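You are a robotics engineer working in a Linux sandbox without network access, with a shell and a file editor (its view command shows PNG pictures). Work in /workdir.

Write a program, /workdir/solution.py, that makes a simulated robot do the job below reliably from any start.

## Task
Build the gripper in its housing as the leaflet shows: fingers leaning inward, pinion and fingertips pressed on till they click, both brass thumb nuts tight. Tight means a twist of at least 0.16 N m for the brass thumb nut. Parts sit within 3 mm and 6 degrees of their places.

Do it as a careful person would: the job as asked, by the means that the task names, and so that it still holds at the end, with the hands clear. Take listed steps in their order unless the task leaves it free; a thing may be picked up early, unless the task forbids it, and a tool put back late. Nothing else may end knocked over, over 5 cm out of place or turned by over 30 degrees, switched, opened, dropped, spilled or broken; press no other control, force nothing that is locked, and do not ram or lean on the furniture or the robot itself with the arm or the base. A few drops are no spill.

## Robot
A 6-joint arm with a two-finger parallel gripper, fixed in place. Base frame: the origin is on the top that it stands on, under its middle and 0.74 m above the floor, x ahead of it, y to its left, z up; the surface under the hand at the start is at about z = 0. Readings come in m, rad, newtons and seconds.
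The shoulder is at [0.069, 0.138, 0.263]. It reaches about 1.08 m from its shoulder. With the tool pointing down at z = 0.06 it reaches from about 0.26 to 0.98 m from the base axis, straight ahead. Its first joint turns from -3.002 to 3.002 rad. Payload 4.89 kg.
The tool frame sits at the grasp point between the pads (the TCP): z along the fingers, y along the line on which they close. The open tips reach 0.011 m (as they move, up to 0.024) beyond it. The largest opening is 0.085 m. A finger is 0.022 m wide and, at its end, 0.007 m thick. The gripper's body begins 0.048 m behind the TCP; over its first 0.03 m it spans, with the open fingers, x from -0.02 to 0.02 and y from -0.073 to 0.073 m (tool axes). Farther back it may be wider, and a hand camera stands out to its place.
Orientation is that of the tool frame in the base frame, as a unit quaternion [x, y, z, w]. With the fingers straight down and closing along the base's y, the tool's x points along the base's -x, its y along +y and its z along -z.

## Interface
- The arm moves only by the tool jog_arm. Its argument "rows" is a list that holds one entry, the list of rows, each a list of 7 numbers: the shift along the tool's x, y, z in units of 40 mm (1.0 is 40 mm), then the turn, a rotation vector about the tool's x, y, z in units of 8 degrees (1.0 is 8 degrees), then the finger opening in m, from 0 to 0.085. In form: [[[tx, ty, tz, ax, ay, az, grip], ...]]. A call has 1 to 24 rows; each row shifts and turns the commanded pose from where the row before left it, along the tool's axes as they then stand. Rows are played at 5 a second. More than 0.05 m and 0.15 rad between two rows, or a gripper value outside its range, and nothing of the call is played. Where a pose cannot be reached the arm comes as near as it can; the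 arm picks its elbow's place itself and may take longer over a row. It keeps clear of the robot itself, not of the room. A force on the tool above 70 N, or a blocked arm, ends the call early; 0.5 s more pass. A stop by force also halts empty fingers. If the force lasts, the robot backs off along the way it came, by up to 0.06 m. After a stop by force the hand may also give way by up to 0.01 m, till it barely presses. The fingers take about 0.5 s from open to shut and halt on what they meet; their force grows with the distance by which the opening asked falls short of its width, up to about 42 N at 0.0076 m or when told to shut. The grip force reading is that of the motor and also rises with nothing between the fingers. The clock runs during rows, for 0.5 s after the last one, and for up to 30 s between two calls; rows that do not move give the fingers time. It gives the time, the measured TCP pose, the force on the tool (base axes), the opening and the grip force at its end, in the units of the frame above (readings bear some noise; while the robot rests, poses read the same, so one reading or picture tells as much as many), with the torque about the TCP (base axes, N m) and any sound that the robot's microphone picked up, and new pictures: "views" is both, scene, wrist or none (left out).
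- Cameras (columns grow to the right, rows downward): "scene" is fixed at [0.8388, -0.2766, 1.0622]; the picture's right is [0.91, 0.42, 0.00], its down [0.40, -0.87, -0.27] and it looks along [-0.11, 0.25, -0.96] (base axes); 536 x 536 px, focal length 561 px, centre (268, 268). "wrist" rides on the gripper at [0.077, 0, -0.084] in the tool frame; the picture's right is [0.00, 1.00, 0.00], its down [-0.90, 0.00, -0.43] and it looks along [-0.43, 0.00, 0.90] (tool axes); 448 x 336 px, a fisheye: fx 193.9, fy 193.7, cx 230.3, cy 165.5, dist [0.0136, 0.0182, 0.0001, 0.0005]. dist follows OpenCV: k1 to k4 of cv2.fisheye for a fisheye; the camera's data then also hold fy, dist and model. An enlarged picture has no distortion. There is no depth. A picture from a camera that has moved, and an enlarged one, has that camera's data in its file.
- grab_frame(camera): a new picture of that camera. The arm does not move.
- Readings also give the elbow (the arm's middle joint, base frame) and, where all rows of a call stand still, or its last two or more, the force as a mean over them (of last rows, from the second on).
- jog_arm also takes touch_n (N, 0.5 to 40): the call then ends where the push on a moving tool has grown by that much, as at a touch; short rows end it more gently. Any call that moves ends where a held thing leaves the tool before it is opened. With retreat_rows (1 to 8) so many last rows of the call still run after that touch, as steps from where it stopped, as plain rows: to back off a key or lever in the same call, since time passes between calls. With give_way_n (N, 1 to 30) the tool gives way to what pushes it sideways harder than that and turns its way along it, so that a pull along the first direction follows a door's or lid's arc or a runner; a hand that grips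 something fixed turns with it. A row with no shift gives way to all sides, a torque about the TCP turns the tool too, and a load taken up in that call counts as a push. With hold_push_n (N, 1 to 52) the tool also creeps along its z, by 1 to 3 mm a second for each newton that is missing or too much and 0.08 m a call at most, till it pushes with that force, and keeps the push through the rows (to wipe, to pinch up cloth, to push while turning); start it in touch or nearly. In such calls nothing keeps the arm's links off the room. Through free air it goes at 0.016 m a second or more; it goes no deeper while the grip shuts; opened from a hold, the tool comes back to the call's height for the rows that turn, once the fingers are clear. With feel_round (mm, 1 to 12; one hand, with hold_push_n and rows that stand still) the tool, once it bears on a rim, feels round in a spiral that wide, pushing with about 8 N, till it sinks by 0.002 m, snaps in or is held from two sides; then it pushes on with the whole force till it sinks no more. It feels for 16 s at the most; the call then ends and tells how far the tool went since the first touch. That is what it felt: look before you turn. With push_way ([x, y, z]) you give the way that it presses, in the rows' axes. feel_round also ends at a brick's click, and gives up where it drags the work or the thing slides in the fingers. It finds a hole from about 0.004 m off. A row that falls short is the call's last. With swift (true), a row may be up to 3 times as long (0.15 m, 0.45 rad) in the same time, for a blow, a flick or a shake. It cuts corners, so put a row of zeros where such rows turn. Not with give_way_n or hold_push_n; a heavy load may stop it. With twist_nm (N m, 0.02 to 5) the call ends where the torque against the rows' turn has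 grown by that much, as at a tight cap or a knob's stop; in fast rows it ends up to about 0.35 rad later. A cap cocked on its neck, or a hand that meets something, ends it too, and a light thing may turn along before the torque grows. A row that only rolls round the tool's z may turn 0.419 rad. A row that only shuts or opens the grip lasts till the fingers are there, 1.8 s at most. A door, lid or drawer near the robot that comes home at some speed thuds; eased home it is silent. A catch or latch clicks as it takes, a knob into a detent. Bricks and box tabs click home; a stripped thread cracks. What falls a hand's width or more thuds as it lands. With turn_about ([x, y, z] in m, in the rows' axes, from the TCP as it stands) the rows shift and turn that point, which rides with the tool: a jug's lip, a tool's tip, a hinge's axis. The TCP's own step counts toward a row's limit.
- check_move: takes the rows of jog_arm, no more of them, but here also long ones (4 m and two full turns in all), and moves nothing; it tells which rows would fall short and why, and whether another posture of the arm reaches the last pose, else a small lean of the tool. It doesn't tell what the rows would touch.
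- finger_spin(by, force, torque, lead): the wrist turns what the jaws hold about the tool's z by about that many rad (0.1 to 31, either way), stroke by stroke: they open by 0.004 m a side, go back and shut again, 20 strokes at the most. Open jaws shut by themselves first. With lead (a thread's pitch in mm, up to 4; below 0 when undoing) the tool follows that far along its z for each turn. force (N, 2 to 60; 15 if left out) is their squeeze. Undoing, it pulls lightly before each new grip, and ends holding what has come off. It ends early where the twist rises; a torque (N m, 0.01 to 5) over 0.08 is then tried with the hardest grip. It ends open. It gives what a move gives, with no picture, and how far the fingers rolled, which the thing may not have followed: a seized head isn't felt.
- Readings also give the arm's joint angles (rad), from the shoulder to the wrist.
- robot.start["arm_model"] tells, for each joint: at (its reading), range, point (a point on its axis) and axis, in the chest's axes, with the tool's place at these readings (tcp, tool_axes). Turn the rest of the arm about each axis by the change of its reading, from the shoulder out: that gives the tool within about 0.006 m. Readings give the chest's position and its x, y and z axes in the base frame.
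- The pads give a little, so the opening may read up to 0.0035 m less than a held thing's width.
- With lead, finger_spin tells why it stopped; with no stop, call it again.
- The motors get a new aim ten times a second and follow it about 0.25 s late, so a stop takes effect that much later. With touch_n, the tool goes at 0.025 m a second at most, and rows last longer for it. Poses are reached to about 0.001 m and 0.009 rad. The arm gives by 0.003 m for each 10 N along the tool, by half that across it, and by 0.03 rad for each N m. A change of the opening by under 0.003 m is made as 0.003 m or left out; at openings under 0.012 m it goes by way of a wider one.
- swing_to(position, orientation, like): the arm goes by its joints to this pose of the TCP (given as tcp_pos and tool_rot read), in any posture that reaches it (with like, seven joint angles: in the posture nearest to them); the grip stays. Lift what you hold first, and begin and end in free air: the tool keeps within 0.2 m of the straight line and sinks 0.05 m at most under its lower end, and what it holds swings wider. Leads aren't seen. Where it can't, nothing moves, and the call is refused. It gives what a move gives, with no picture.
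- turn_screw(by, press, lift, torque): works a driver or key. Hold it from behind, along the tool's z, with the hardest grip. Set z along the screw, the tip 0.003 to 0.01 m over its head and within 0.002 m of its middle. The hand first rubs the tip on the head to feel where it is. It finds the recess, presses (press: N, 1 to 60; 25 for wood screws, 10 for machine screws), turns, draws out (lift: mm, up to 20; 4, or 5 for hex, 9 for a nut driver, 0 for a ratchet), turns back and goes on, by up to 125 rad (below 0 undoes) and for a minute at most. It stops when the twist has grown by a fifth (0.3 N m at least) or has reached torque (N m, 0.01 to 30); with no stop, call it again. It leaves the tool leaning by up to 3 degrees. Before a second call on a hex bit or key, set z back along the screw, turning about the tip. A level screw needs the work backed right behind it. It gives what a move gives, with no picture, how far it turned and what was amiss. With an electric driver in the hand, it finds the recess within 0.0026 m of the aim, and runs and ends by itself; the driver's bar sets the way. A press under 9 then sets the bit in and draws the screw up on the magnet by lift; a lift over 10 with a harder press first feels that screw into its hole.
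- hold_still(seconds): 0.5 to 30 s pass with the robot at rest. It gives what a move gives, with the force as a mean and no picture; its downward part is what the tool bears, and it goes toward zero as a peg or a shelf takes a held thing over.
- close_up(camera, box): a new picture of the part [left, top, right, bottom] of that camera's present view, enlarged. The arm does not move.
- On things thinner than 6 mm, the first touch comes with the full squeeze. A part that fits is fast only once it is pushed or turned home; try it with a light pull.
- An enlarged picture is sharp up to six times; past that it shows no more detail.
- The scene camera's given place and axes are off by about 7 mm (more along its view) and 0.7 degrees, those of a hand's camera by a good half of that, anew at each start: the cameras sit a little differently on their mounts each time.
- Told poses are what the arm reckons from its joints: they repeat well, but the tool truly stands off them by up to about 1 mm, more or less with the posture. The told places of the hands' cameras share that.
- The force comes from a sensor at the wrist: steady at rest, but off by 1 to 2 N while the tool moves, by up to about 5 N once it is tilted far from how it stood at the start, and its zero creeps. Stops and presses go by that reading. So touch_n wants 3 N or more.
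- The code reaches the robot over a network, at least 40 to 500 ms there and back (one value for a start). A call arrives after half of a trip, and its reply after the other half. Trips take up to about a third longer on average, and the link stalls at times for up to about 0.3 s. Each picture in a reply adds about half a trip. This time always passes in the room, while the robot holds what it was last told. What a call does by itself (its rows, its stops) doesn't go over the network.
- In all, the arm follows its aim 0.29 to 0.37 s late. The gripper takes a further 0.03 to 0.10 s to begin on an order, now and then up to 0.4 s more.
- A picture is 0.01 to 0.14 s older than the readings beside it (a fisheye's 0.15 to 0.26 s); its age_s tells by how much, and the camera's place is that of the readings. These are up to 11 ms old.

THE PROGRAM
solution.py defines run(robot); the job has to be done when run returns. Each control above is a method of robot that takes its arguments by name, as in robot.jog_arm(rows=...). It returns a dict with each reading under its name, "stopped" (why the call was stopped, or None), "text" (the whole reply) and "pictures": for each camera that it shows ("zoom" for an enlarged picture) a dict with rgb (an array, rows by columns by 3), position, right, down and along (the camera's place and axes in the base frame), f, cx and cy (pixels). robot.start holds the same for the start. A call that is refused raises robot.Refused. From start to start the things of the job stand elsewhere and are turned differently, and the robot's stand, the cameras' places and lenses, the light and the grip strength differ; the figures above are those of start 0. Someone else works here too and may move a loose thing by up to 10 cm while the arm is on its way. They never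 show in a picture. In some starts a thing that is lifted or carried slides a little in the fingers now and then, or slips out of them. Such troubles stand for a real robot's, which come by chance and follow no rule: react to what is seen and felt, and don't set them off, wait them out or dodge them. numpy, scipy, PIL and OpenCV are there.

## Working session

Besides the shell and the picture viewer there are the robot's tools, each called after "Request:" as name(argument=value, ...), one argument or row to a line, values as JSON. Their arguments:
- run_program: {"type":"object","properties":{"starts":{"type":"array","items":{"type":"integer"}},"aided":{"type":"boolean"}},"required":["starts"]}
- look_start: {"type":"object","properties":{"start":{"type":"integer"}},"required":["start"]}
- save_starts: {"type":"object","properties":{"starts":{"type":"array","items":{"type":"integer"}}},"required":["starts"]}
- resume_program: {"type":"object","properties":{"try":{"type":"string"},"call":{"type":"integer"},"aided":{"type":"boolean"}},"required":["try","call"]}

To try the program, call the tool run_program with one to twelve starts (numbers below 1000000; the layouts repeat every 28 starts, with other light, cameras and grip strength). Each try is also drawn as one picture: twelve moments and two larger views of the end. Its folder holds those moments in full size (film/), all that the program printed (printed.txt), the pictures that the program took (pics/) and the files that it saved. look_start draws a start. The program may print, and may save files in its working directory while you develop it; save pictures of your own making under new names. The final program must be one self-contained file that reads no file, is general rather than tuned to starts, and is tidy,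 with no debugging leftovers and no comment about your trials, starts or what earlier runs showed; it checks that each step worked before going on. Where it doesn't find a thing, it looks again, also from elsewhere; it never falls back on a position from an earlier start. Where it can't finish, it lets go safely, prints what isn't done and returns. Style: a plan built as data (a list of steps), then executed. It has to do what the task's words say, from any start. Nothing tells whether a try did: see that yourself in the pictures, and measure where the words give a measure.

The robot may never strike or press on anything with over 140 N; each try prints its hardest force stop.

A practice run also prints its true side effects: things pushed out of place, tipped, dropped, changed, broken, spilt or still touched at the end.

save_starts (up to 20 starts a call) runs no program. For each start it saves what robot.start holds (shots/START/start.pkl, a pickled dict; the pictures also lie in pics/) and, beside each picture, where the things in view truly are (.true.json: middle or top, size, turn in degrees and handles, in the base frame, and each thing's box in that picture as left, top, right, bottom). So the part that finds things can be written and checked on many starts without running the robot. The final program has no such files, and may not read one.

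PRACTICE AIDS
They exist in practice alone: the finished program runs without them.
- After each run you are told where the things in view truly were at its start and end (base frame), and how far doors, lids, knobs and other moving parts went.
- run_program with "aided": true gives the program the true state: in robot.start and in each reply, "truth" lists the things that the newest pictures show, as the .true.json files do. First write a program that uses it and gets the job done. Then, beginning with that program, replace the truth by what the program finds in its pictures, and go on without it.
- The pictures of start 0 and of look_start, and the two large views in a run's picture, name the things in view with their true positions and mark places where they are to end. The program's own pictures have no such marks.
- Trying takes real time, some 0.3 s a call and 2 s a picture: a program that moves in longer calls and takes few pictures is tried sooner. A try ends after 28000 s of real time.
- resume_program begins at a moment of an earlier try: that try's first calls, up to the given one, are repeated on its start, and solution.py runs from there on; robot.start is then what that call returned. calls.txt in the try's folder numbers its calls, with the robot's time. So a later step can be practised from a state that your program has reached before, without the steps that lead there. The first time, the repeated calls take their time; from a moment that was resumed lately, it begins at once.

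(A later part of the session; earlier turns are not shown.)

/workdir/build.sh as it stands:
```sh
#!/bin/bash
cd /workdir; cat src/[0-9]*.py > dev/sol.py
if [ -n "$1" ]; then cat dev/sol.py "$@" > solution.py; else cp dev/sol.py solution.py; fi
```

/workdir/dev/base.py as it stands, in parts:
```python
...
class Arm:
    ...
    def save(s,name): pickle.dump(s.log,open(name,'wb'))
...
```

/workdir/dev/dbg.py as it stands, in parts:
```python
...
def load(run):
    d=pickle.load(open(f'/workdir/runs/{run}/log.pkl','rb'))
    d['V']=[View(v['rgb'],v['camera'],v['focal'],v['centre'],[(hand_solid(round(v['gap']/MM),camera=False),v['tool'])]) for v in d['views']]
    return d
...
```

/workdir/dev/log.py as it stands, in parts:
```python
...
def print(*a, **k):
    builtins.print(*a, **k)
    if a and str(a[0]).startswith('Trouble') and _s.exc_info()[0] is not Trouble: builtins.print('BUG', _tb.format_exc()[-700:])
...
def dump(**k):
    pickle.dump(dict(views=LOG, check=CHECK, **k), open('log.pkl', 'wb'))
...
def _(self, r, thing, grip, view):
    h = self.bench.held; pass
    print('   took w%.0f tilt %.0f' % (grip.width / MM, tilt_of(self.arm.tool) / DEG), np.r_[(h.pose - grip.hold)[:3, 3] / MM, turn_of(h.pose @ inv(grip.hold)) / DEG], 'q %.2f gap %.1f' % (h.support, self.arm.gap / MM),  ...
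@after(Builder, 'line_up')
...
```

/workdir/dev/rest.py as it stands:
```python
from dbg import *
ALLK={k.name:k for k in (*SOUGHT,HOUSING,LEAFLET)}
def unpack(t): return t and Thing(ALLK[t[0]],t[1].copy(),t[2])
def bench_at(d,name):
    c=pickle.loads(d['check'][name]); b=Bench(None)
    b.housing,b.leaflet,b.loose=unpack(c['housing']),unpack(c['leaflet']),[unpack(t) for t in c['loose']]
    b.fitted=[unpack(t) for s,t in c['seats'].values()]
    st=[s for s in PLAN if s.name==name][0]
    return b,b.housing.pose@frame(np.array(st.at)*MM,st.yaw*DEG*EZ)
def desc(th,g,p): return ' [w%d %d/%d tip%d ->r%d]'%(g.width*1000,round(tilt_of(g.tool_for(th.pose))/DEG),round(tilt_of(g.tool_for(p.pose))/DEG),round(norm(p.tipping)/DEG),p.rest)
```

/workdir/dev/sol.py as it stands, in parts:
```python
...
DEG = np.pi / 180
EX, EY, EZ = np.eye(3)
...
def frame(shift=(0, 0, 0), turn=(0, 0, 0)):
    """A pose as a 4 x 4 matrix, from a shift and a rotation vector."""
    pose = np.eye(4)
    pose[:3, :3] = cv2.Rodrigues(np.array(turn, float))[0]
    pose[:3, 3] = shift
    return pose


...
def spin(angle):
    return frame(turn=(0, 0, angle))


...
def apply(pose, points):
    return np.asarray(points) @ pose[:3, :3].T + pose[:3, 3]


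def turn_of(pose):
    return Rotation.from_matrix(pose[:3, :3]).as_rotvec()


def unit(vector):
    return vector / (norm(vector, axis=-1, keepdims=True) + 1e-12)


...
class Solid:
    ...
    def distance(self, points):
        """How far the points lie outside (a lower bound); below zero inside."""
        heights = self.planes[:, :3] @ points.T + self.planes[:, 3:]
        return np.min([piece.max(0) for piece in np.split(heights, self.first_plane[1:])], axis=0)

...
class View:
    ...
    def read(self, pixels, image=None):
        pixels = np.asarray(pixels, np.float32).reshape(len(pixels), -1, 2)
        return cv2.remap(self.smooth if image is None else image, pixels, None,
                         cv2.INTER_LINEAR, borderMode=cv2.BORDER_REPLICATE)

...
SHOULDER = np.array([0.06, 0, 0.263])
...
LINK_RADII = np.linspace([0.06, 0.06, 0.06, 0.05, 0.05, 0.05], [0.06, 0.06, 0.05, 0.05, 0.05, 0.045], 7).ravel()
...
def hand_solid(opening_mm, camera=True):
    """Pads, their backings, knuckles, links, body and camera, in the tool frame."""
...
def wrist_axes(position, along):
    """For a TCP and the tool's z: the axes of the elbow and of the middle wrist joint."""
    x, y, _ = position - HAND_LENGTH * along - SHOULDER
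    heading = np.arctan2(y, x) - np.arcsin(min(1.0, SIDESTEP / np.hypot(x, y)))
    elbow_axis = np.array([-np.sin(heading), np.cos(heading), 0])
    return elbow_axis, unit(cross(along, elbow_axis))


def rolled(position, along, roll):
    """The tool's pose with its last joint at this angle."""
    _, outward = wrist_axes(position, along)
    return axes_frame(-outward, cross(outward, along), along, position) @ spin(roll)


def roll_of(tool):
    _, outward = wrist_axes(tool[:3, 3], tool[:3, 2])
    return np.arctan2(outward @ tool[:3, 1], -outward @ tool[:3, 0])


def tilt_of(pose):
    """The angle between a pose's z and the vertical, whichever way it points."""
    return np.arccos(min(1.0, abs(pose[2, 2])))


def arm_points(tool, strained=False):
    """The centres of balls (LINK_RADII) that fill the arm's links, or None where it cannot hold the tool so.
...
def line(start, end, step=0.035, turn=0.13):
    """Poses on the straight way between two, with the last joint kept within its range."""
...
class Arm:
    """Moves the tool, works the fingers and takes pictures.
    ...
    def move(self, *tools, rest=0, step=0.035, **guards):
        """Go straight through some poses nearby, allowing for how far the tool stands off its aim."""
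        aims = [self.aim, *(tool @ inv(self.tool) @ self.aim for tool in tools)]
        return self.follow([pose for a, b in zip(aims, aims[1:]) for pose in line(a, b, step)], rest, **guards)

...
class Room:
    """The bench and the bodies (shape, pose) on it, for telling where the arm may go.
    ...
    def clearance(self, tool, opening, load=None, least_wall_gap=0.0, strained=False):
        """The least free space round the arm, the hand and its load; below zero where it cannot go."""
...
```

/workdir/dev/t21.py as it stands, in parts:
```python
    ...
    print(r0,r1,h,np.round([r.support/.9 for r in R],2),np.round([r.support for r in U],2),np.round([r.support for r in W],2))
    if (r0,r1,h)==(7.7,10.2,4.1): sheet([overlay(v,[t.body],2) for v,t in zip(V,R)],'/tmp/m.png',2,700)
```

```bash
cd /workdir/dev && cat > /tmp/a.py <<'EOF'
from rest import *
import collections,re
out=pickle.load(open('../runs/039_start63/cm.pkl','rb'))
print(collections.Counter(re.sub(r'[-\d.]+','#',t)[:150] for _,_,t in out).most_common(12))
room = Room(frame((3, 0, 0)), []); room.wall = 9
rows=[]
for T,n,t in out:
    if t.startswith('every'): continue
    L=arm_points(T,True); d=(room.tree.query(L)[0]-LINK_RADII).reshape(7,6).min(0); z=(L[:,2]-LINK_RADII).reshape(7,6).min(0)
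    print(T[:3,3].round(2),'tilt %.0f'%(tilt_of(T)/DEG),'stand',(d[2:]*1000).round(),'z',(z[2:]*1000).round(),'span %.2f'%norm(L[-3]-SHOULDER),n,t[:130])
EOF
timeout 100 python -c "exec(open('/tmp/a.py').read())" | head -70
```

```text
[('every row is in reach', 431), ("would fall short: row # (row #: the arm would meet the robot's body; short by # m and # rad; no clear posture reaches the last pose from here; it does", 28), ("would fall short: row #, # (row #: the arm would meet the robot's body; short by # m and # rad; no clear posture reaches the last pose from here; it d", 11), ("would fall short: row #, #, # (row #: the arm would meet the robot's body; short by # m and # rad; another posture of the arm reaches the last pose)", 6), ("would fall short: row #, #, #, # (row #: the arm would meet the robot's body; short by # m and # rad; no clear posture reaches the last pose from here", 6), ("would fall short: row #, #, # (row #: the arm would meet the robot's body; short by # m and # rad; no clear posture reaches the last pose from here; i", 5), ("would fall short: row #, #, #, #, # (row #: the arm would meet the robot's body; short by # m and # rad; another posture of the arm reaches the last p", 2), ("would fall short: row #, #, #, #, # (row #: the arm would meet the robot's body; short by # m and # rad; no clear posture reaches the last pose from h", 2), ("would fall short: row # (row #: the arm would meet the robot's body; short by # m and # rad; another posture of the arm reaches the last pose)", 2), ("would fall short: row #, # (row #: the arm would meet the robot's body; short by # m and # rad; another posture of the arm reaches the last pose)", 2), ("would fall short: row #, #, # (row #: the arm would meet the robot's body; short by # m and # rad; no clear posture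 reaches the last pose from here)", 1), ("would fall short: row #, #, #, #, #, #, # (row #: the arm would meet the robot's body; short by # m and # rad; no clear posture reaches the last pose ", 1)]
[ 0.19 -0.41  0.03] tilt 65 stand [ 93.  93. 152. 192.] z [151. 151.  86.  66.] span 0.31 10 would fall short: row 8, 9, 10 (row 8: the arm would meet the robot's body; short by 0.03 m and 0.14 rad; no clear posture reaches
[ 0.25 -0.43  0.06] tilt 45 stand [ 48.  37.  40. 138.] z [106. 106. 106. 140.] span 0.27 5 would fall short: row 5 (row 5: the arm would meet the robot's body; short by 0.01 m and 0.017 rad; no clear posture reaches the l
[ 0.09 -0.59  0.12] tilt 25 stand [222. 296. 320. 408.] z [281. 281. 281. 243.] span 0.44 5 would fall short: row 5 (row 5: the arm would meet the robot's body; short by 0.044 m and 0.087 rad; no clear posture reaches the 
[ 0.05 -0.43  0.29] tilt 65 stand [267. 467. 481. 458.] z [430. 430. 340. 319.] span 0.62 7 would fall short: row 5, 6, 7 (row 5: the arm would meet the robot's body; short by 0.026 m and 0.227 rad; another posture of the 
[-0.03 -0.53  0.06] tilt 55 stand [ 61.  61. 141. 208.] z [134. 134. 134. 121.] span 0.34 6 would fall short: row 3, 4, 5, 6 (row 3: the arm would meet the robot's body; short by 0.066 m and 0.227 rad; no clear posture rea
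[ 0.05 -0.32  0.13] tilt 0 stand [ 68.  80. 121. 207.] z [318. 318. 318. 263.] span 0.26 5 would fall short: row 4, 5 (row 4: the arm would meet the robot's body; short by 0.047 m and 0.017 rad; no clear posture reaches t
[ 0.09 -0.34  0.23] tilt 65 stand [238. 322. 342. 323.] z [369. 369. 279. 259.] span 0.48 8 would fall short: row 6, 7, 8 (row 6: the arm would meet the robot's body; short by 0.017 m and 0.087 rad; no clear posture reache
[ 0.16 -0.48  0.04] tilt 45 stand [ 44.  44.  77. 172.] z [102. 102. 102. 127.] span 0.28 5 would fall short: row 5 (row 5: the arm would meet the robot's body; short by 0.014 m and 0.035 rad; no clear posture reaches the 
[-0.03 -0.48  0.04] tilt 45 stand [ 11.  11.  81. 161.] z [104. 104. 104. 121.] span 0.28 5 would fall short: row 3, 4, 5 (row 3: the arm would meet the robot's body; short by 0.1 m and 0.244 rad; no clear posture reaches 
[ 0.19 -0.47  0.03] tilt 55 stand [ 11.  11.  65. 155.] z [75. 75. 75. 93.] span 0.28 6 would fall short: row 6 (row 6: the arm would meet the robot's body; short by 0.077 m and 0.227 rad; no clear posture reaches the 
[ 0.   -0.69  0.04] tilt 65 stand [176. 183. 256. 318.] z [23. 23. 23. 73.] span 0.49 8 would fall short: row 4, 5, 6, 7, 8 (row 4: the arm would meet the robot's body; short by 0.011 m and 0.035 rad; another posture o
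[-0.04 -0.54  0.17] tilt 35 stand [266. 460. 487. 496.] z [377. 377. 320. 276.] span 0.62 5 would fall short: row 3, 4, 5 (row 3: the arm would meet the robot's body; short by 0.048 m and 0.157 rad; another posture of the 
[ 0.12 -0.46  0.05] tilt 55 stand [ 32.  32.  34. 119.] z [ 58.  58.  58. 109.] span 0.29 6 would fall short: row 6 (row 6: the arm would meet the robot's body; short by 0.038 m and 0.122 rad; no clear posture reaches the 
[ 0.39 -0.4   0.05] tilt 55 stand [ 53.  40.  42. 133.] z [ 67.  67.  67. 108.] span 0.31 6 would fall short: row 6 (row 6: the arm would meet the robot's body; short by 0.03 m and 0.087 rad; no clear posture reaches the l
[ 0.06 -0.36  0.09] tilt 15 stand [ 56.  73. 116. 203.] z [271. 271. 271. 225.] span 0.24 5 would fall short: row 4, 5 (row 4: the arm would meet the robot's body; short by 0.058 m and 0.052 rad; no clear posture reaches t
[ 0.01 -0.45  0.06] tilt 55 stand [ 43.  43.  86. 137.] z [143. 143. 143. 117.] span 0.25 7 would fall short: row 4, 5, 6, 7 (row 4: the arm would meet the robot's body; short by 0.067 m and 0.209 rad; no clear posture rea
[-0.01 -0.52  0.06] tilt 55 stand [267. 471. 505. 493.] z [224. 224. 144. 114.] span 0.66 6 would fall short: row 4, 5, 6 (row 4: the arm would meet the robot's body; short by 0.073 m and 0.227 rad; another posture of the 
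[ 0.05 -0.37  0.29] tilt 0 stand [190. 211. 236. 287.] z [478. 478. 478. 423.] span 0.39 4 would fall short: row 4 (row 4: the arm would meet the robot's body; short by 0.073 m and 0.052 rad; no clear posture reaches the 
[ 0.23 -0.44  0.06] tilt 45 stand [ 45.  45.  45. 145.] z [109. 109. 109. 141.] span 0.26 5 would fall short: row 5 (row 5: the arm would meet the robot's body; short by 0.009 m and 0.017 rad; no clear posture reaches the 
[ 0.2  -0.36  0.19] tilt 35 stand [ 59.  62. 106. 189.] z [335. 335. 335. 293.] span 0.25 6 would fall short: row 6 (row 6: the arm would meet the robot's body; short by 0.017 m and 0.07 rad; no clear posture reaches the l
[ 0.18 -0.37  0.04] tilt 65 stand [ 58.  58. 103. 120.] z [157. 157.  91.  70.] span 0.25 12 would fall short: row 8, 9, 10, 11, 12 (row 8: the arm would meet the robot's body; short by 0.025 m and 0.105 rad; no clear postu
[ 0.   -0.56  0.03] tilt 35 stand [245. 256. 319. 381.] z [211. 211. 183. 139.] span 0.48 5 would fall short: row 3, 4, 5 (row 3: the arm would meet the robot's body; short by 0.006 m and 0.017 rad; no clear posture reache
[ 0.27 -0.43  0.03] tilt 45 stand [ 39.  26.  29. 126.] z [ 84.  84.  84. 117.] span 0.28 5 would fall short: row 5 (row 5: the arm would meet the robot's body; short by 0.025 m and 0.052 rad; another posture of the arm re
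[ 0.39 -0.09  0.23] tilt 65 stand [103. 124. 160. 236.] z [293. 293. 285. 265.] span 0.29 9 would fall short: row 9 (row 9: the arm would meet the robot's body; short by 0.034 m and 0.227 rad; no clear posture reaches the 
[-0.02 -0.39  0.05] tilt 45 stand [ 83.  83. 100. 196.] z [133. 133. 133. 134.] span 0.28 5 would fall short: row 2, 3 (row 2: the arm would meet the robot's body; short by 0.018 m and 0.07 rad; another posture of the arm 
[ 0.21 -0.47  0.06] tilt 55 stand [ 56.  56. 103. 194.] z [117. 117. 117. 115.] span 0.29 6 would fall short: row 6 (row 6: the arm would meet the robot's body; short by 0.059 m and 0.192 rad; another posture of the arm re
[ 0.02 -0.39  0.06] tilt 55 stand [ 45.  43.  43. 142.] z [ 93.  93.  93. 117.] span 0.28 6 would fall short: row 6 (row 6: the arm would meet the robot's body; short by 0.019 m and 0.052 rad; no clear posture reaches the 
[-0.07 -0.61  0.05] tilt 65 stand [190. 190. 253. 319.] z [137. 137. 103.  83.] span 0.49 8 would fall short: row 2, 3, 4, 5, 6, 7, 8 (row 2: the arm would meet the robot's body; short by 0.016 m and 0.052 rad; no clear po
[ 0.08 -0.41  0.04] tilt 55 stand [247. 270. 328. 325.] z [208. 208. 129.  99.] span 0.49 6 would fall short: row 5, 6 (row 5: the arm would meet the robot's body; short by 0.09 m and 0.279 rad; no clear posture reaches th
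[ 0.01 -0.48  0.03] tilt 55 stand [ 73.  73.  92. 169.] z [47. 47. 47. 94.] span 0.33 6 would fall short: row 6 (row 6: the arm would meet the robot's body; short by 0.033 m and 0.087 rad; no clear posture reaches the 
[-0.01 -0.48  0.04] tilt 55 stand [ 35.  35. 105. 160.] z [131. 131. 130. 100.] span 0.30 7 would fall short: row 3, 4, 5, 6, 7 (row 3: the arm would meet the robot's body; short by 0.042 m and 0.14 rad; another posture of
[ 0.36 -0.42  0.06] tilt 55 stand [ 49.  32.  37. 124.] z [ 68.  68.  68. 118.] span 0.30 6 would fall short: row 6 (row 6: the arm would meet the robot's body; short by 0.029 m and 0.087 rad; no clear posture reaches the 
[ 0.   -0.45  0.04] tilt 55 stand [ 43.  43.  67. 148.] z [ 56.  56.  56. 103.] span 0.31 6 would fall short: row 6 (row 6: the arm would meet the robot's body; short by 0.038 m and 0.105 rad; no clear posture reaches the 
[ 0.04 -0.47  0.05] tilt 25 stand [135. 135. 182. 256.] z [203. 203. 203. 171.] span 0.31 5 would fall short: row 4, 5 (row 4: the arm would meet the robot's body; short by 0.018 m and 0.035 rad; no clear posture reaches t
[ 0.01 -0.34  0.05] tilt 65 stand [258. 313. 361. 327.] z [193. 193. 102.  82.] span 0.52 7 would fall short: row 5, 6, 7 (row 5: the arm would meet the robot's body; short by 0.081 m and 0.244 rad; another posture of the 
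[ 0.33 -0.42  0.06] tilt 55 stand [ 47.  27.  53. 129.] z [ 65.  65.  65. 115.] span 0.32 6 would fall short: row 6 (row 6: the arm would meet the robot's body; short by 0.03 m and 0.087 rad; no clear posture reaches the l
[ 0.39 -0.41  0.04] tilt 45 stand [ 70.  51.  67. 157.] z [ 96.  96.  96. 128.] span 0.31 5 would fall short: row 5 (row 5: the arm would meet the robot's body; short by 0.013 m and 0.035 rad; no clear posture reaches the 
[-0.03 -0.53  0.05] tilt 15 stand [241. 290. 343. 390.] z [256. 256. 236. 183.] span 0.48 5 would fall short: row 3, 4, 5 (row 3: the arm would meet the robot's body; short by 0.055 m and 0.052 rad; no clear posture reache
[ 0.13 -0.48  0.1 ] tilt 55 stand [ 45.  45.  57. 152.] z [102. 102. 102. 155.] span 0.27 6 would fall short: row 6 (row 6: the arm would meet the robot's body; short by 0.011 m and 0.035 rad; no clear posture reaches the 
[ 0.12 -0.52  0.1 ] tilt 65 stand [ 68.  68. 134. 215.] z [127. 127. 127. 129.] span 0.31 7 would fall short: row 6, 7 (row 6: the arm would meet the robot's body; short by 0.059 m and 0.279 rad; no clear posture reaches t
[-0.05 -0.51  0.29] tilt 0 stand [253. 337. 356. 428.] z [478. 478. 478. 423.] span 0.50 3 would fall short: row 2, 3 (row 2: the arm would meet the robot's body; short by 0.022 m and 0.087 rad; no clear posture reaches t
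[ 0.1  -0.56  0.05] tilt 55 stand [ 71.  71. 123. 200.] z [ 63.  63.  63. 109.] span 0.34 6 would fall short: row 5, 6 (row 5: the arm would meet the robot's body; short by 0.02 m and 0.052 rad; no clear posture reaches th
[ 0.09 -0.58  0.18] tilt 55 stand [265. 438. 482. 484.] z [339. 339. 268. 238.] span 0.61 7 would fall short: row 5, 6, 7 (row 5: the arm would meet the robot's body; short by 0.029 m and 0.157 rad; another posture of the 
[ 0.23 -0.34  0.26] tilt 55 stand [ 64.  64. 105. 163.] z [377. 377. 348. 319.] span 0.25 11 would fall short: row 10, 11 (row 10: the arm would meet the robot's body; short by 0.015 m and 0.14 rad; no clear posture reaches
[ 0.34 -0.4   0.03] tilt 55 stand [ 28.  28.  39. 137.] z [71. 71. 71. 92.] span 0.28 6 would fall short: row 6 (row 6: the arm would meet the robot's body; short by 0.032 m and 0.087 rad; no clear posture reaches the 
[ 0.18 -0.5   0.1 ] tilt 55 stand [ 63.  63.  81. 174.] z [109. 109. 109. 160.] span 0.29 6 would fall short: row 6 (row 6: the arm would meet the robot's body; short by 0.007 m and 0.017 rad; no clear posture reaches the 
[ 0.03 -0.43  0.24] tilt 0 stand [198. 236. 260. 334.] z [429. 429. 429. 374.] span 0.40 4 would fall short: row 4 (row 4: the arm would meet the robot's body; short by 0.011 m and 0.0 rad; no clear posture reaches the la
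[ 0.11 -0.48  0.03] tilt 65 stand [169. 152. 157. 255.] z [70. 70. 70. 66.] span 0.41 7 would fall short: row 7 (row 7: the arm would meet the robot's body; short by 0.036 m and 0.122 rad; no clear posture reaches the 
[ 0.03 -0.39  0.21] tilt 55 stand [ 65.  70. 113. 187.] z [334. 334. 299. 269.] span 0.25 10 would fall short: row 5, 6, 7, 8, 9, 10 (row 5: the arm would meet the robot's body; short by 0.028 m and 0.14 rad; no clear postu
[-0.02 -0.45  0.13] tilt 65 stand [ 18.  18.  59. 143.] z [ 92.  92.  92. 162.] span 0.27 7 would fall short: row 4, 5, 6, 7 (row 4: the arm would meet the robot's body; short by 0.004 m and 0.017 rad; no clear posture rea
[-0.02 -0.38  0.03] tilt 45 stand [249. 289. 343. 335.] z [226. 226. 156. 119.] span 0.49 6 would fall short: row 2, 3, 4, 5, 6 (row 2: the arm would meet the robot's body; short by 0.013 m and 0.017 rad; no clear posture 
[ 0.01 -0.42  0.03] tilt 45 stand [178. 178. 244. 262.] z [214. 214. 156. 118.] span 0.41 6 would fall short: row 3, 4, 5, 6 (row 3: the arm would meet the robot's body; short by 0.037 m and 0.087 rad; no clear posture rea
[-0.05 -0.59  0.06] tilt 45 stand [267. 438. 488. 502.] z [246. 246. 178. 140.] span 0.67 5 would fall short: row 2, 3, 4, 5 (row 2: the arm would meet the robot's body; short by 0.004 m and 0.0 rad; another posture of the
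[ 0.25 -0.3   0.23] tilt 55 stand [ 68.  68. 109. 160.] z [372. 372. 323. 294.] span 0.26 12 would fall short: row 11, 12 (row 11: the arm would meet the robot's body; short by 0.006 m and 0.052 rad; no clear posture reache
[ 0.65 -0.12  0.06] tilt 65 stand [267. 368. 376. 453.] z [142. 142. 107.  87.] span 0.56 8 would fall short: row 8 (row 8: the arm would meet the robot's body; short by 0.039 m and 0.192 rad; no clear posture reaches the 
[ 0.1  -0.4   0.04] tilt 65 stand [198. 198. 267. 273.] z [175. 175.  89.  69.] span 0.44 8 would fall short: row 6, 7, 8 (row 6: the arm would meet the robot's body; short by 0.046 m and 0.192 rad; no clear posture reache
[ 0.34 -0.47  0.06] tilt 55 stand [ 84.  64.  74. 151.] z [ 62.  62.  62. 115.] span 0.34 6 would fall short: row 6 (row 6: the arm would meet the robot's body; short by 0.02 m and 0.07 rad; no clear posture reaches the la
[ 0.43 -0.4   0.13] tilt 65 stand [ 65.  47.  69. 148.] z [ 91.  91.  91. 161.] span 0.32 6 would fall short: row 6 (row 6: the arm would meet the robot's body; short by 0.011 m and 0.052 rad; no clear posture reaches the 
[ 0.19 -0.37  0.21] tilt 35 stand [ 62.  62. 105. 187.] z [349. 349. 349. 313.] span 0.25 6 would fall short: row 6 (row 6: the arm would meet the robot's body; short by 0.029 m and 0.122 rad; no clear posture reaches the 
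[ 0.48 -0.31  0.03] tilt 45 stand [ 54.  38.  65. 151.] z [ 94.  94.  94. 118.] span 0.31 5 would fall short: row 5 (row 5: the arm would meet the robot's body; short by 0.012 m and 0.035 rad; no clear posture reaches the 
[-0.02 -0.43  0.04] tilt 45 stand [194. 194. 256. 269.] z [224. 224. 164. 127.] span 0.43 6 would fall short: row 3, 4, 5, 6 (row 3: the arm would meet the robot's body; short by 0.078 m and 0.192 rad; no clear posture rea
[ 0.08 -0.31  0.03] tilt 65 stand [ 64.  47.  61. 112.] z [115. 115.  82.  62.] span 0.29 10 would fall short: row 10 (row 10: the arm would meet the robot's body; short by 0.007 m and 0.035 rad; no clear posture reaches th
[ 0.04 -0.37  0.04] tilt 0 stand [109. 130. 164. 225.] z [235. 235. 235. 180.] span 0.28 6 would fall short: row 5, 6 (row 5: the arm would meet the robot's body; short by 0.019 m and 0.0 rad; no clear posture reaches the
[ 0.08 -0.45  0.23] tilt 35 stand [ 85.  95. 133. 222.] z [345. 345. 345. 338.] span 0.27 5 would fall short: row 4, 5 (row 4: the arm would meet the robot's body; short by 0.017 m and 0.07 rad; no clear posture reaches th
[-0.01 -0.39  0.05] tilt 45 stand [221. 221. 283. 275.] z [242. 242. 175. 138.] span 0.44 6 would fall short: row 3, 4, 5, 6 (row 3: the arm would meet the robot's body; short by 0.07 m and 0.175 rad; no clear posture reac
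[ 0.01 -0.39  0.09] tilt 55 stand [ 46.  46.  52. 152.] z [113. 113. 113. 149.] span 0.26 6 would fall short: row 6 (row 6: the arm would meet the robot's body; short by 0.006 m and 0.017 rad; no clear posture reaches the 
[ 0.   -0.6   0.05] tilt 65 stand [109. 109. 162. 206.] z [13. 13. 13. 83.] span 0.40 6 would fall short: row 5, 6 (row 5: the arm would meet the robot's body; short by 0.064 m and 0.227 rad; another posture of the arm
[ 0.04 -0.64  0.04] tilt 55 stand [145. 145. 211. 287.] z [62. 62. 62. 96.] span 0.42 6 would fall short: row 4, 5, 6 (row 4: the arm would meet the robot's body; short by 0.007 m and 0.017 rad; another posture of the 
[-0.08 -0.59  0.07] tilt 65 stand [130. 130. 183. 231.] z [ 31.  31.  31. 102.] span 0.41 7 would fall short: row 2, 3, 4, 5, 6, 7 (row 2: the arm would meet the robot's body; short by 0.03 m and 0.052 rad; another posture
```

```bash
cd /workdir/dev && cat > /tmp/a.py <<'EOF'
from rest import *
import collections,re
out=pickle.load(open('../runs/039_start63/cm.pkl','rb'))
room = Room(frame((3, 0, 0)), []); room.wall = 9
R=[]
for T,n,t in out:
    L=arm_points(T,True); d=(room.tree.query(L)[0]-LINK_RADII).reshape(7,6).min(0)[2:].min()
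    e,_=wrist_axes(T[:3,3],T[:3,2]); q1=np.arctan2(-e[0],e[1])
    hand=apply(T,hand_solid(30).corners)
    first=int(re.search(r'row (\d+)',t)[1]) if not t.startswith('every') else 0
    R.append((q1,d,norm(L[-3]-SHOULDER),(L[:,0]-LINK_RADII).min(),first,n,*L[-4],*L[-3]))
R=np.array(R)
import matplotlib; matplotlib.use('Agg'); import matplotlib.pyplot as plt
f,a=plt.subplots(1,3,figsize=(16,6)); bad=R[:,4]>0
for ax,(i,j) in zip(a,((0,1),(0,2),(9,10))):
    ax.plot(R[~bad,i],R[~bad,j],'g.'); ax.plot(R[bad,i],R[bad,j],'rx'); ax.grid(); ax.set_title(f'{i} {j}')
plt.tight_layout(); plt.savefig('/tmp/m.png',dpi=80)
EOF
timeout 100 python -c "exec(open('/tmp/a.py').read())"
```

```text
Traceback (most recent call last):
  File "<string>", line 1, in <module>
    exec(open('/tmp/a.py').read())
    ~~~~^^^^^^^^^^^^^^^^^^^^^^^^^^
  File "<string>", line 13, in <module>
ModuleNotFoundError: No module named 'matplotlib'
```

```bash
cd /workdir/dev && cat > plot.py <<'EOF'
import cv2, numpy as np
def scatter(x,y,bad,title='',S=480):
    im=np.full((S,S,3),255,np.uint8); x=np.array(x); y=np.array(y)
    def m(v,a): return 30+(v-a.min())/(np.ptp(a)+1e-9)*(S-45)
    for k in np.linspace(0,1,7):
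        vx=x.min()+k*np.ptp(x); vy=y.min()+k*np.ptp(y)
        cv2.line(im,(int(m(vx,x)),0),(int(m(vx,x)),S),(220,220,220)); cv2.line(im,(0,S-int(m(vy,y))),(S,S-int(m(vy,y))),(220,220,220))
        cv2.putText(im,'%.2f'%vx,(int(m(vx,x))-22,S-5),0,0.38,(0,0,0)); cv2.putText(im,'%.2f'%vy,(0,S-int(m(vy,y))+4),0,0.38,(0,0,0))
    for a,b,c in zip(x,y,bad): cv2.circle(im,(int(m(a,x)),S-int(m(b,y))),3 if c else 2,(0,0,255) if c else (0,160,0),-1)
    cv2.putText(im,title,(60,12),0,0.45,(255,0,0)); return im
EOF
sed -i '/^import matplotlib/,$d' /tmp/a.py; cat >> /tmp/a.py <<'EOF'
from plot import *
bad=R[:,4]>0
cv2.imwrite('/tmp/m.png',np.hstack([scatter(R[:,i],R[:,j],bad,t) for i,j,t in ((0,1,'q1 vs stand gap'),(0,2,'q1 vs span'),(9,10,'forearm end xy'))]))
EOF
timeout 100 python -c "exec(open('/tmp/a.py').read())"
```

```text
(no output)
```

View /tmp/m.png

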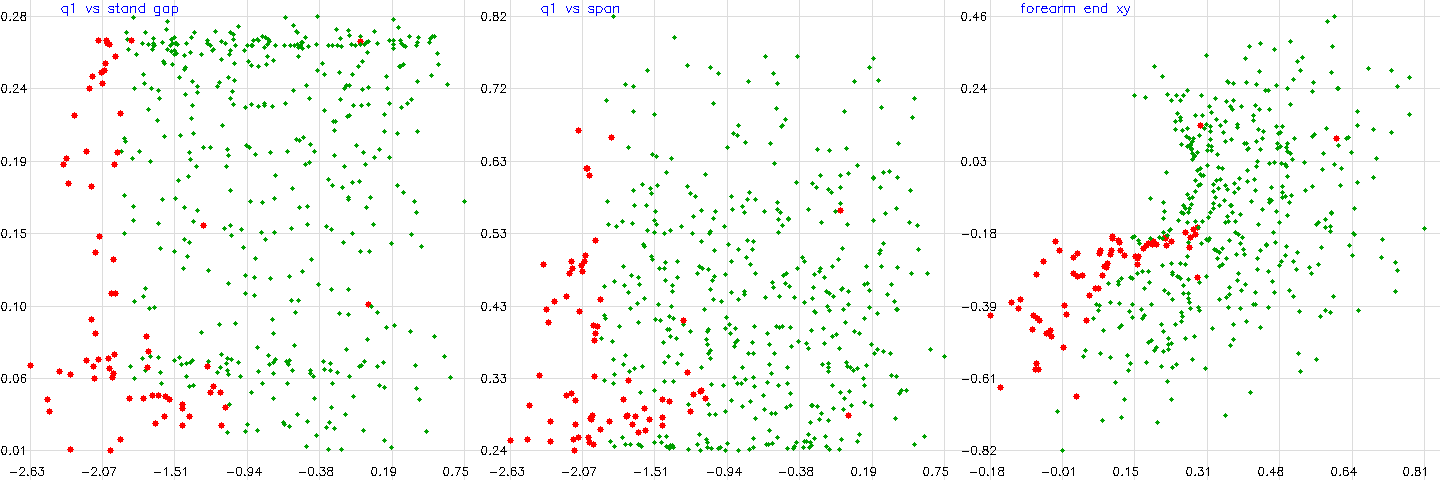

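View /workdir/runs/038_start62/film.png

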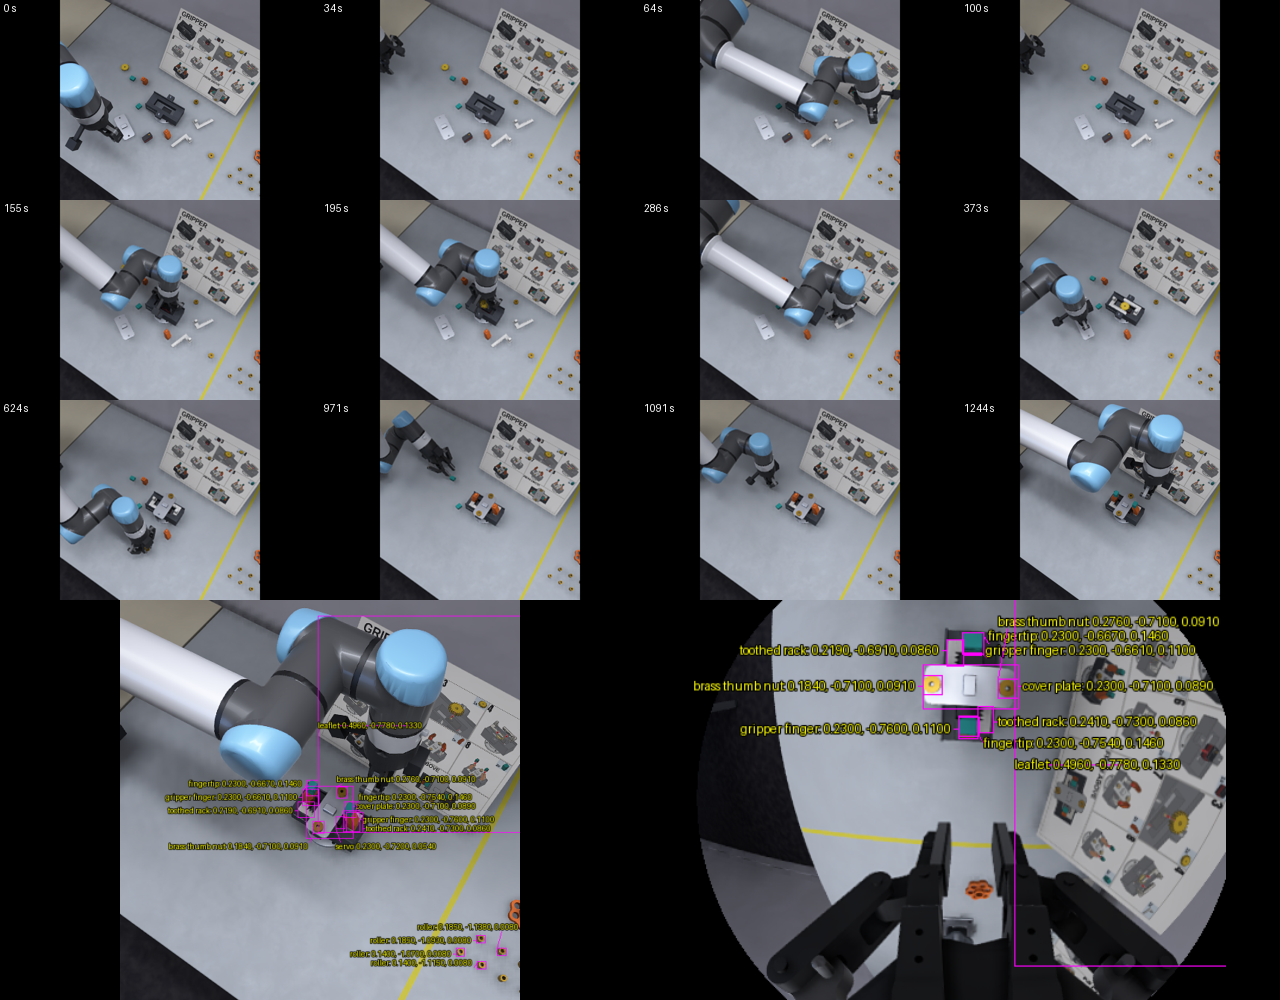

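```bash
cd /workdir && cat > dev/e20.py <<'EOF'

def run(robot):
    import pickle, re
    arm = Arm(robot); rng = np.random.default_rng(2); out = []
    room = Room(frame((3, 0, 0)), []); room.wall = 9
    def ask(poses):
        poses = [arm.tool] + poses
        rows = [np.r_[s[:3, 3] / 0.04, turn_of(s) / (8 * DEG), 0.03].tolist() for s in (inv(x) @ y for x, y in zip(poses, poses[1:]))]
        return robot.check_move(rows=[rows])['text']
    for r, z in ((0.4, 0.1), (0.6, 0.05), (0.6, 0.3), (0.85, 0.05)):
        for sign in (-1, 1):
            A = sign * np.r_[0.5, 1, np.arange(1.3, 2.4, 0.05)[:22]]
            P = [rolled(np.array([0.06 + r * np.cos(a), r * np.sin(a), z]), -EZ, 0) for a in A]
            t = ask(P); m = re.search(r'row (\d+)', t)
            if m:
                T = P[int(m[1]) - 1]; e, _ = wrist_axes(T[:3, 3], T[:3, 2]); print(r, z, 'q1 %.2f' % np.arctan2(-e[0], e[1]), end=' | ')
    while len(out) < 130:
        r, a = rng.uniform(0.3, 0.75), rng.uniform(-1.7, 0.4)
        tilt, az = rng.choice([25, 35, 45, 45, 55, 55, 65, 65]) * DEG, rng.uniform(-np.pi, np.pi)
        p = np.array([0.06 + r * np.cos(a), r * np.sin(a), rng.uniform(0.02, 0.12)])
        T = rolled(p, np.array([np.sin(tilt) * np.cos(az), np.sin(tilt) * np.sin(az), -np.cos(tilt)]), rng.uniform(-2.9, 2.9))
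        if room.clearance(T, 0.03, strained=True) < 0: continue
        e, _ = wrist_axes(T[:3, 3], T[:3, 2])
        if np.arctan2(-e[0], e[1]) < -1.8: continue
        L = arm_points(T, True)
        near = (room.tree.query(L)[0] - LINK_RADII)[np.arange(42) % 6 >= 2].min()
        if near > 0.11 and (tilt < 1.1 or rng.random() > 0.25): continue
        via = rolled(SHOULDER + apply(spin(max(a, -1.3)), (0.6, 0, 0.1)), -EZ, roll_of(T))
        mid = rolled(SHOULDER + apply(spin(a / 2), (0.6, 0, 0.1)), -EZ, roll_of(T) / 2)
        poses = [mid, via] + line(via, T, 0.06, 0.3)[::-2][::-1][-20:]
        out.append((T, len(poses), ask(poses)))
    pickle.dump(out, open('cm.pkl', 'wb'))
    T = rolled(np.array([0.42, -0.3, 0.33]), unit(np.array([-0.6, 0.45, -0.7])), 0)
    arm.move(T, rest=2)
    robot.grab_frame(camera='wrist')
EOF
./build.sh dev/e20.py
```

```text
(no output)
```

Request:
run_program(
  starts=[63,62,0,23],
)

```text
start 63: the program ran to its end; ended at 56 s after 140 calls; force stops 0; side effects: none; picture: runs/040_start63/film.png
truly, at the start (base frame, m): servo middle [0.549, -0.392, 0.022], turned 30.0 degrees; toothed rack middle [0.571, -0.615, 0.016], turned 139.0 degrees; gripper finger middle [0.594, -0.458, 0.032], turned 161.0 degrees; toothed rack middle [0.832, -0.61, 0.016], turned -152.0 degrees; gripper finger middle [0.504, -0.225, 0.032], turned -70.0 degrees; cover plate middle [0.726, -0.321, 0.009], turned -160.0 degrees; pinion middle [0.593, -0.214, 0.005], turned -159.0 degrees; fingertip middle [0.531, -0.315, 0.008], turned 80.0 degrees; fingertip middle [0.412, -0.339, 0.008], turned 29.0 degrees; brass thumb nut middle [0.633, -0.538, 0.007], turned -127.0 degrees; brass thumb nut middle [0.715,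 -0.658, 0.007], turned -118.0 degrees
truly, at the end (base frame, m): toothed rack middle [0.571, -0.615, 0.016], turned 139.0 degrees; gripper finger middle [0.594, -0.458, 0.032], turned 161.0 degrees; toothed rack middle [0.832, -0.61, 0.016], turned -152.0 degrees; gripper finger middle [0.504, -0.225, 0.032], turned -70.0 degrees; cover plate middle [0.726, -0.321, 0.009], turned -160.0 degrees; fingertip middle [0.531, -0.315, 0.008], turned 80.0 degrees; fingertip middle [0.412, -0.339, 0.008], turned 29.0 degrees; brass thumb nut middle [0.633, -0.538, 0.007], turned -127.0 degrees; brass thumb nut middle [0.715, -0.658, 0.007], turned -118.0 degrees
0.4 0.1 q1 -1.94 | 0.6 0.05 q1 -2.03 | 0.6 0.3 q1 -1.93 |

start 62: the program ran to its end; ended at 20 s after 140 calls; force stops 0; side effects: none; picture: runs/040_start62/film.png
truly, at the start (base frame, m): servo middle [0.092, -0.712, 0.022], turned 158.0 degrees; toothed rack middle [0.152, -0.843, 0.016], turned 160.0 degrees; gripper finger middle [0.307, -0.553, 0.032], turned -179.0 degrees; toothed rack middle [0.287, -0.872, 0.016], turned -30.0 degrees; gripper finger middle [0.146, -0.776, 0.032], turned 76.0 degrees; cover plate middle [0.082, -0.598, 0.009], turned -29.0 degrees; pinion middle [0.328, -0.422, 0.005], turned -13.0 degrees; fingertip middle [0.296, -0.49, 0.008], turned 91.0 degrees; fingertip middle [0.194, -0.597, 0.008], turned -16.0 degrees; brass thumb nut middle [0.171, -0.97, 0.007], turned 34.0 degrees; brass thumb nut middle [0.35, -0.803, 0.007], turned -123.0 degrees
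truly, at the end (base frame, m): servo middle [0.092, -0.712, 0.022], turned 158.0 degrees; toothed rack middle [0.152, -0.843, 0.016], turned 160.0 degrees; gripper finger middle [0.307, -0.553, 0.032], turned -179.0 degrees; toothed rack middle [0.287, -0.872, 0.016], turned -30.0 degrees; gripper finger middle [0.146, -0.776, 0.032], turned 76.0 degrees; cover plate middle [0.082, -0.598, 0.009], turned -29.0 degrees; pinion middle [0.328, -0.422, 0.005], turned -13.0 degrees; fingertip middle [0.296, -0.49, 0.008], turned 91.0 degrees; fingertip middle [0.194, -0.597, 0.008], turned -16.0 degrees; brass thumb nut middle [0.171, -0.97, 0.007], turned 34.0 degrees; brass thumb nut middle [0.35, -0.803, 0.007], turned -123.0 degrees
0.4 0.1 q1 -1.94 | 0.6 0.05 q1 -2.03 | 0.6 0.3 q1 -1.98 |

start 0: the program ran to its end; ended at 13 s after 140 calls; force stops 0; side effects: none; picture: runs/040_start0/film.png
truly, at the start (base frame, m): servo middle [0.835, 0.108, 0.022], turned -110.0 degrees; toothed rack middle [0.985, -0.258, 0.016], turned 47.0 degrees; gripper finger middle [0.546, -0.072, 0.032], turned 69.0 degrees; toothed rack middle [0.895, -0.07, 0.016], turned -162.0 degrees; gripper finger middle [0.476, -0.251, 0.032], turned -125.0 degrees; cover plate middle [1.051, -0.001, 0.009], turned -42.0 degrees; pinion middle [0.79, -0.133, 0.005], turned -107.0 degrees; fingertip middle [0.582, 0.061, 0.008], turned 58.0 degrees; fingertip middle [0.859, 0.034, 0.008], turned 134.0 degrees; brass thumb nut middle [0.913, -0.172, 0.007], turned 144.0 degrees; brass thumb nut middle [1.061, -0.103, 0.007], turned 143.0 degrees
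truly, at the end (base frame, m): servo middle [0.835, 0.108, 0.022], turned -110.0 degrees; toothed rack middle [0.985, -0.258, 0.016], turned 47.0 degrees; gripper finger middle [0.546, -0.072, 0.032], turned 69.0 degrees; toothed rack middle [0.895, -0.07, 0.016], turned -162.0 degrees; gripper finger middle [0.476, -0.251, 0.032], turned -125.0 degrees; cover plate middle [1.051, -0.001, 0.009], turned -42.0 degrees; pinion middle [0.79, -0.133, 0.005], turned -107.0 degrees; fingertip middle [0.582, 0.061, 0.008], turned 58.0 degrees; fingertip middle [0.859, 0.034, 0.008], turned 134.0 degrees; brass thumb nut middle [0.913, -0.172, 0.007], turned 144.0 degrees; brass thumb nut middle [1.061, -0.103, 0.007], turned 143.0 degrees
0.4 0.1 q1 -1.94 | 0.6 0.05 q1 -2.03 | 0.6 0.3 q1 -1.93 |

start 23: the program ran to its end; ended at 19 s after 140 calls; force stops 0; side effects: none; picture: runs/040_start23/film.png
truly, at the start (base frame, m): servo middle [0.58, -0.267, 0.022], turned 171.0 degrees; toothed rack middle [0.894, -0.258, 0.016], turned 148.0 degrees; gripper finger middle [0.52, -0.213, 0.032], turned -58.0 degrees; toothed rack middle [1.008, -0.419, 0.016], turned -128.0 degrees; gripper finger middle [0.672, -0.252, 0.032], turned 14.0 degrees; cover plate middle [0.86, -0.123, 0.009], turned 159.0 degrees; pinion middle [0.715, -0.049, 0.005], turned -155.0 degrees; fingertip middle [0.606, -0.133, 0.008], turned 13.0 degrees; fingertip middle [0.45, -0.142, 0.008], turned -68.0 degrees; brass thumb nut middle [0.665, -0.307, 0.007], turned -75.0 degrees; brass thumb nut middle [0.959, 0.007, 0.007], turned -47.0 degrees
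truly, at the end (base frame, m): servo middle [0.58, -0.267, 0.022], turned 171.0 degrees; toothed rack middle [0.894, -0.258, 0.016], turned 148.0 degrees; gripper finger middle [0.52, -0.213, 0.032], turned -58.0 degrees; toothed rack middle [1.008, -0.419, 0.016], turned -128.0 degrees; gripper finger middle [0.672, -0.252, 0.032], turned 14.0 degrees; cover plate middle [0.86, -0.123, 0.009], turned 159.0 degrees; pinion middle [0.715, -0.049, 0.005], turned -155.0 degrees; fingertip middle [0.606, -0.133, 0.008], turned 13.0 degrees; fingertip middle [0.45, -0.142, 0.008], turned -68.0 degrees; brass thumb nut middle [0.665, -0.307, 0.007], turned -75.0 degrees; brass thumb nut middle [0.959, 0.007, 0.007], turned -47.0 degrees
0.4 0.1 q1 -1.94 | 0.6 0.05 q1 -2.03 | 0.6 0.3 q1 -1.98 |
```

```bash
cd /workdir/dev && cat > /tmp/a.py <<'EOF'
from rest import *
import re,glob
runs=['040_start63','040_start62','040_start0','040_start23']
O=[pickle.load(open(f'../runs/{r}/cm.pkl','rb')) for r in runs]
B=np.array([[not t.startswith('every') for _,_,t in o] for o in O]); print(B.sum(1),(B!=B[0]).sum(1))
room = Room(frame((3, 0, 0)), []); room.wall = 9
for (T,n,t),b in zip(O[0],B.any(0)):
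    if not b: continue
    L=arm_points(T,True); d=(room.tree.query(L)[0]-LINK_RADII).reshape(7,6).min(0)
    e,o=wrist_axes(T[:3,3],T[:3,2])
    fore=L.reshape(7,6,3)[:,:4].reshape(-1,3); hd=hand_solid(30).distance(apply(inv(T),fore))-0.06
    print('tilt %.0f q5 %.0f roll %.1f'%(tilt_of(T)/DEG,np.degrees(np.arccos(T[:3,2]@e)),roll_of(T)),'stand',(d[2:]*1000).round(),'fore end',L[-4].round(2),'bend',L[-3].round(2),'hand-arm %.0f'%(hd.min()*1000),n,re.search(r'row (\d+)',t)[1],re.search(r'short by [\d.]+',t)[0])
ims=[np.array(Image.open(sorted(glob.glob(f'../runs/{r}/pics/*wrist*.png'))[-1]).convert('RGB')) for r in runs]
Image.fromarray(np.vstack([np.hstack(ims[:2]),np.hstack(ims[2:])])).save('/tmp/m.png')
EOF
timeout 100 python -c "exec(open('/tmp/a.py').read())"
```

```text
[13 13 13 13] [0 2 0 2]
tilt 45 q5 66 roll 0.4 stand [ 20.  13.  66. 140.] fore end [ 0.18 -0.17  0.16] bend [ 0.29 -0.09  0.16] hand-arm 2 5 5 short by 0.003
tilt 65 q5 155 roll 1.1 stand [ 58.  46.  63. 111.] fore end [ 0.13 -0.19  0.19] bend [ 0.26 -0.15  0.19] hand-arm -16 7 7 short by 0.041Traceback (most recent call last):
  File "<string>", line 1, in <module>
    exec(open('/tmp/a.py').read())
    ~~~~^^^^^^^^^^^^^^^^^^^^^^^^^^
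  File "<string>", line 12, in <module>
TypeError: 'NoneType' object is not subscriptable
```

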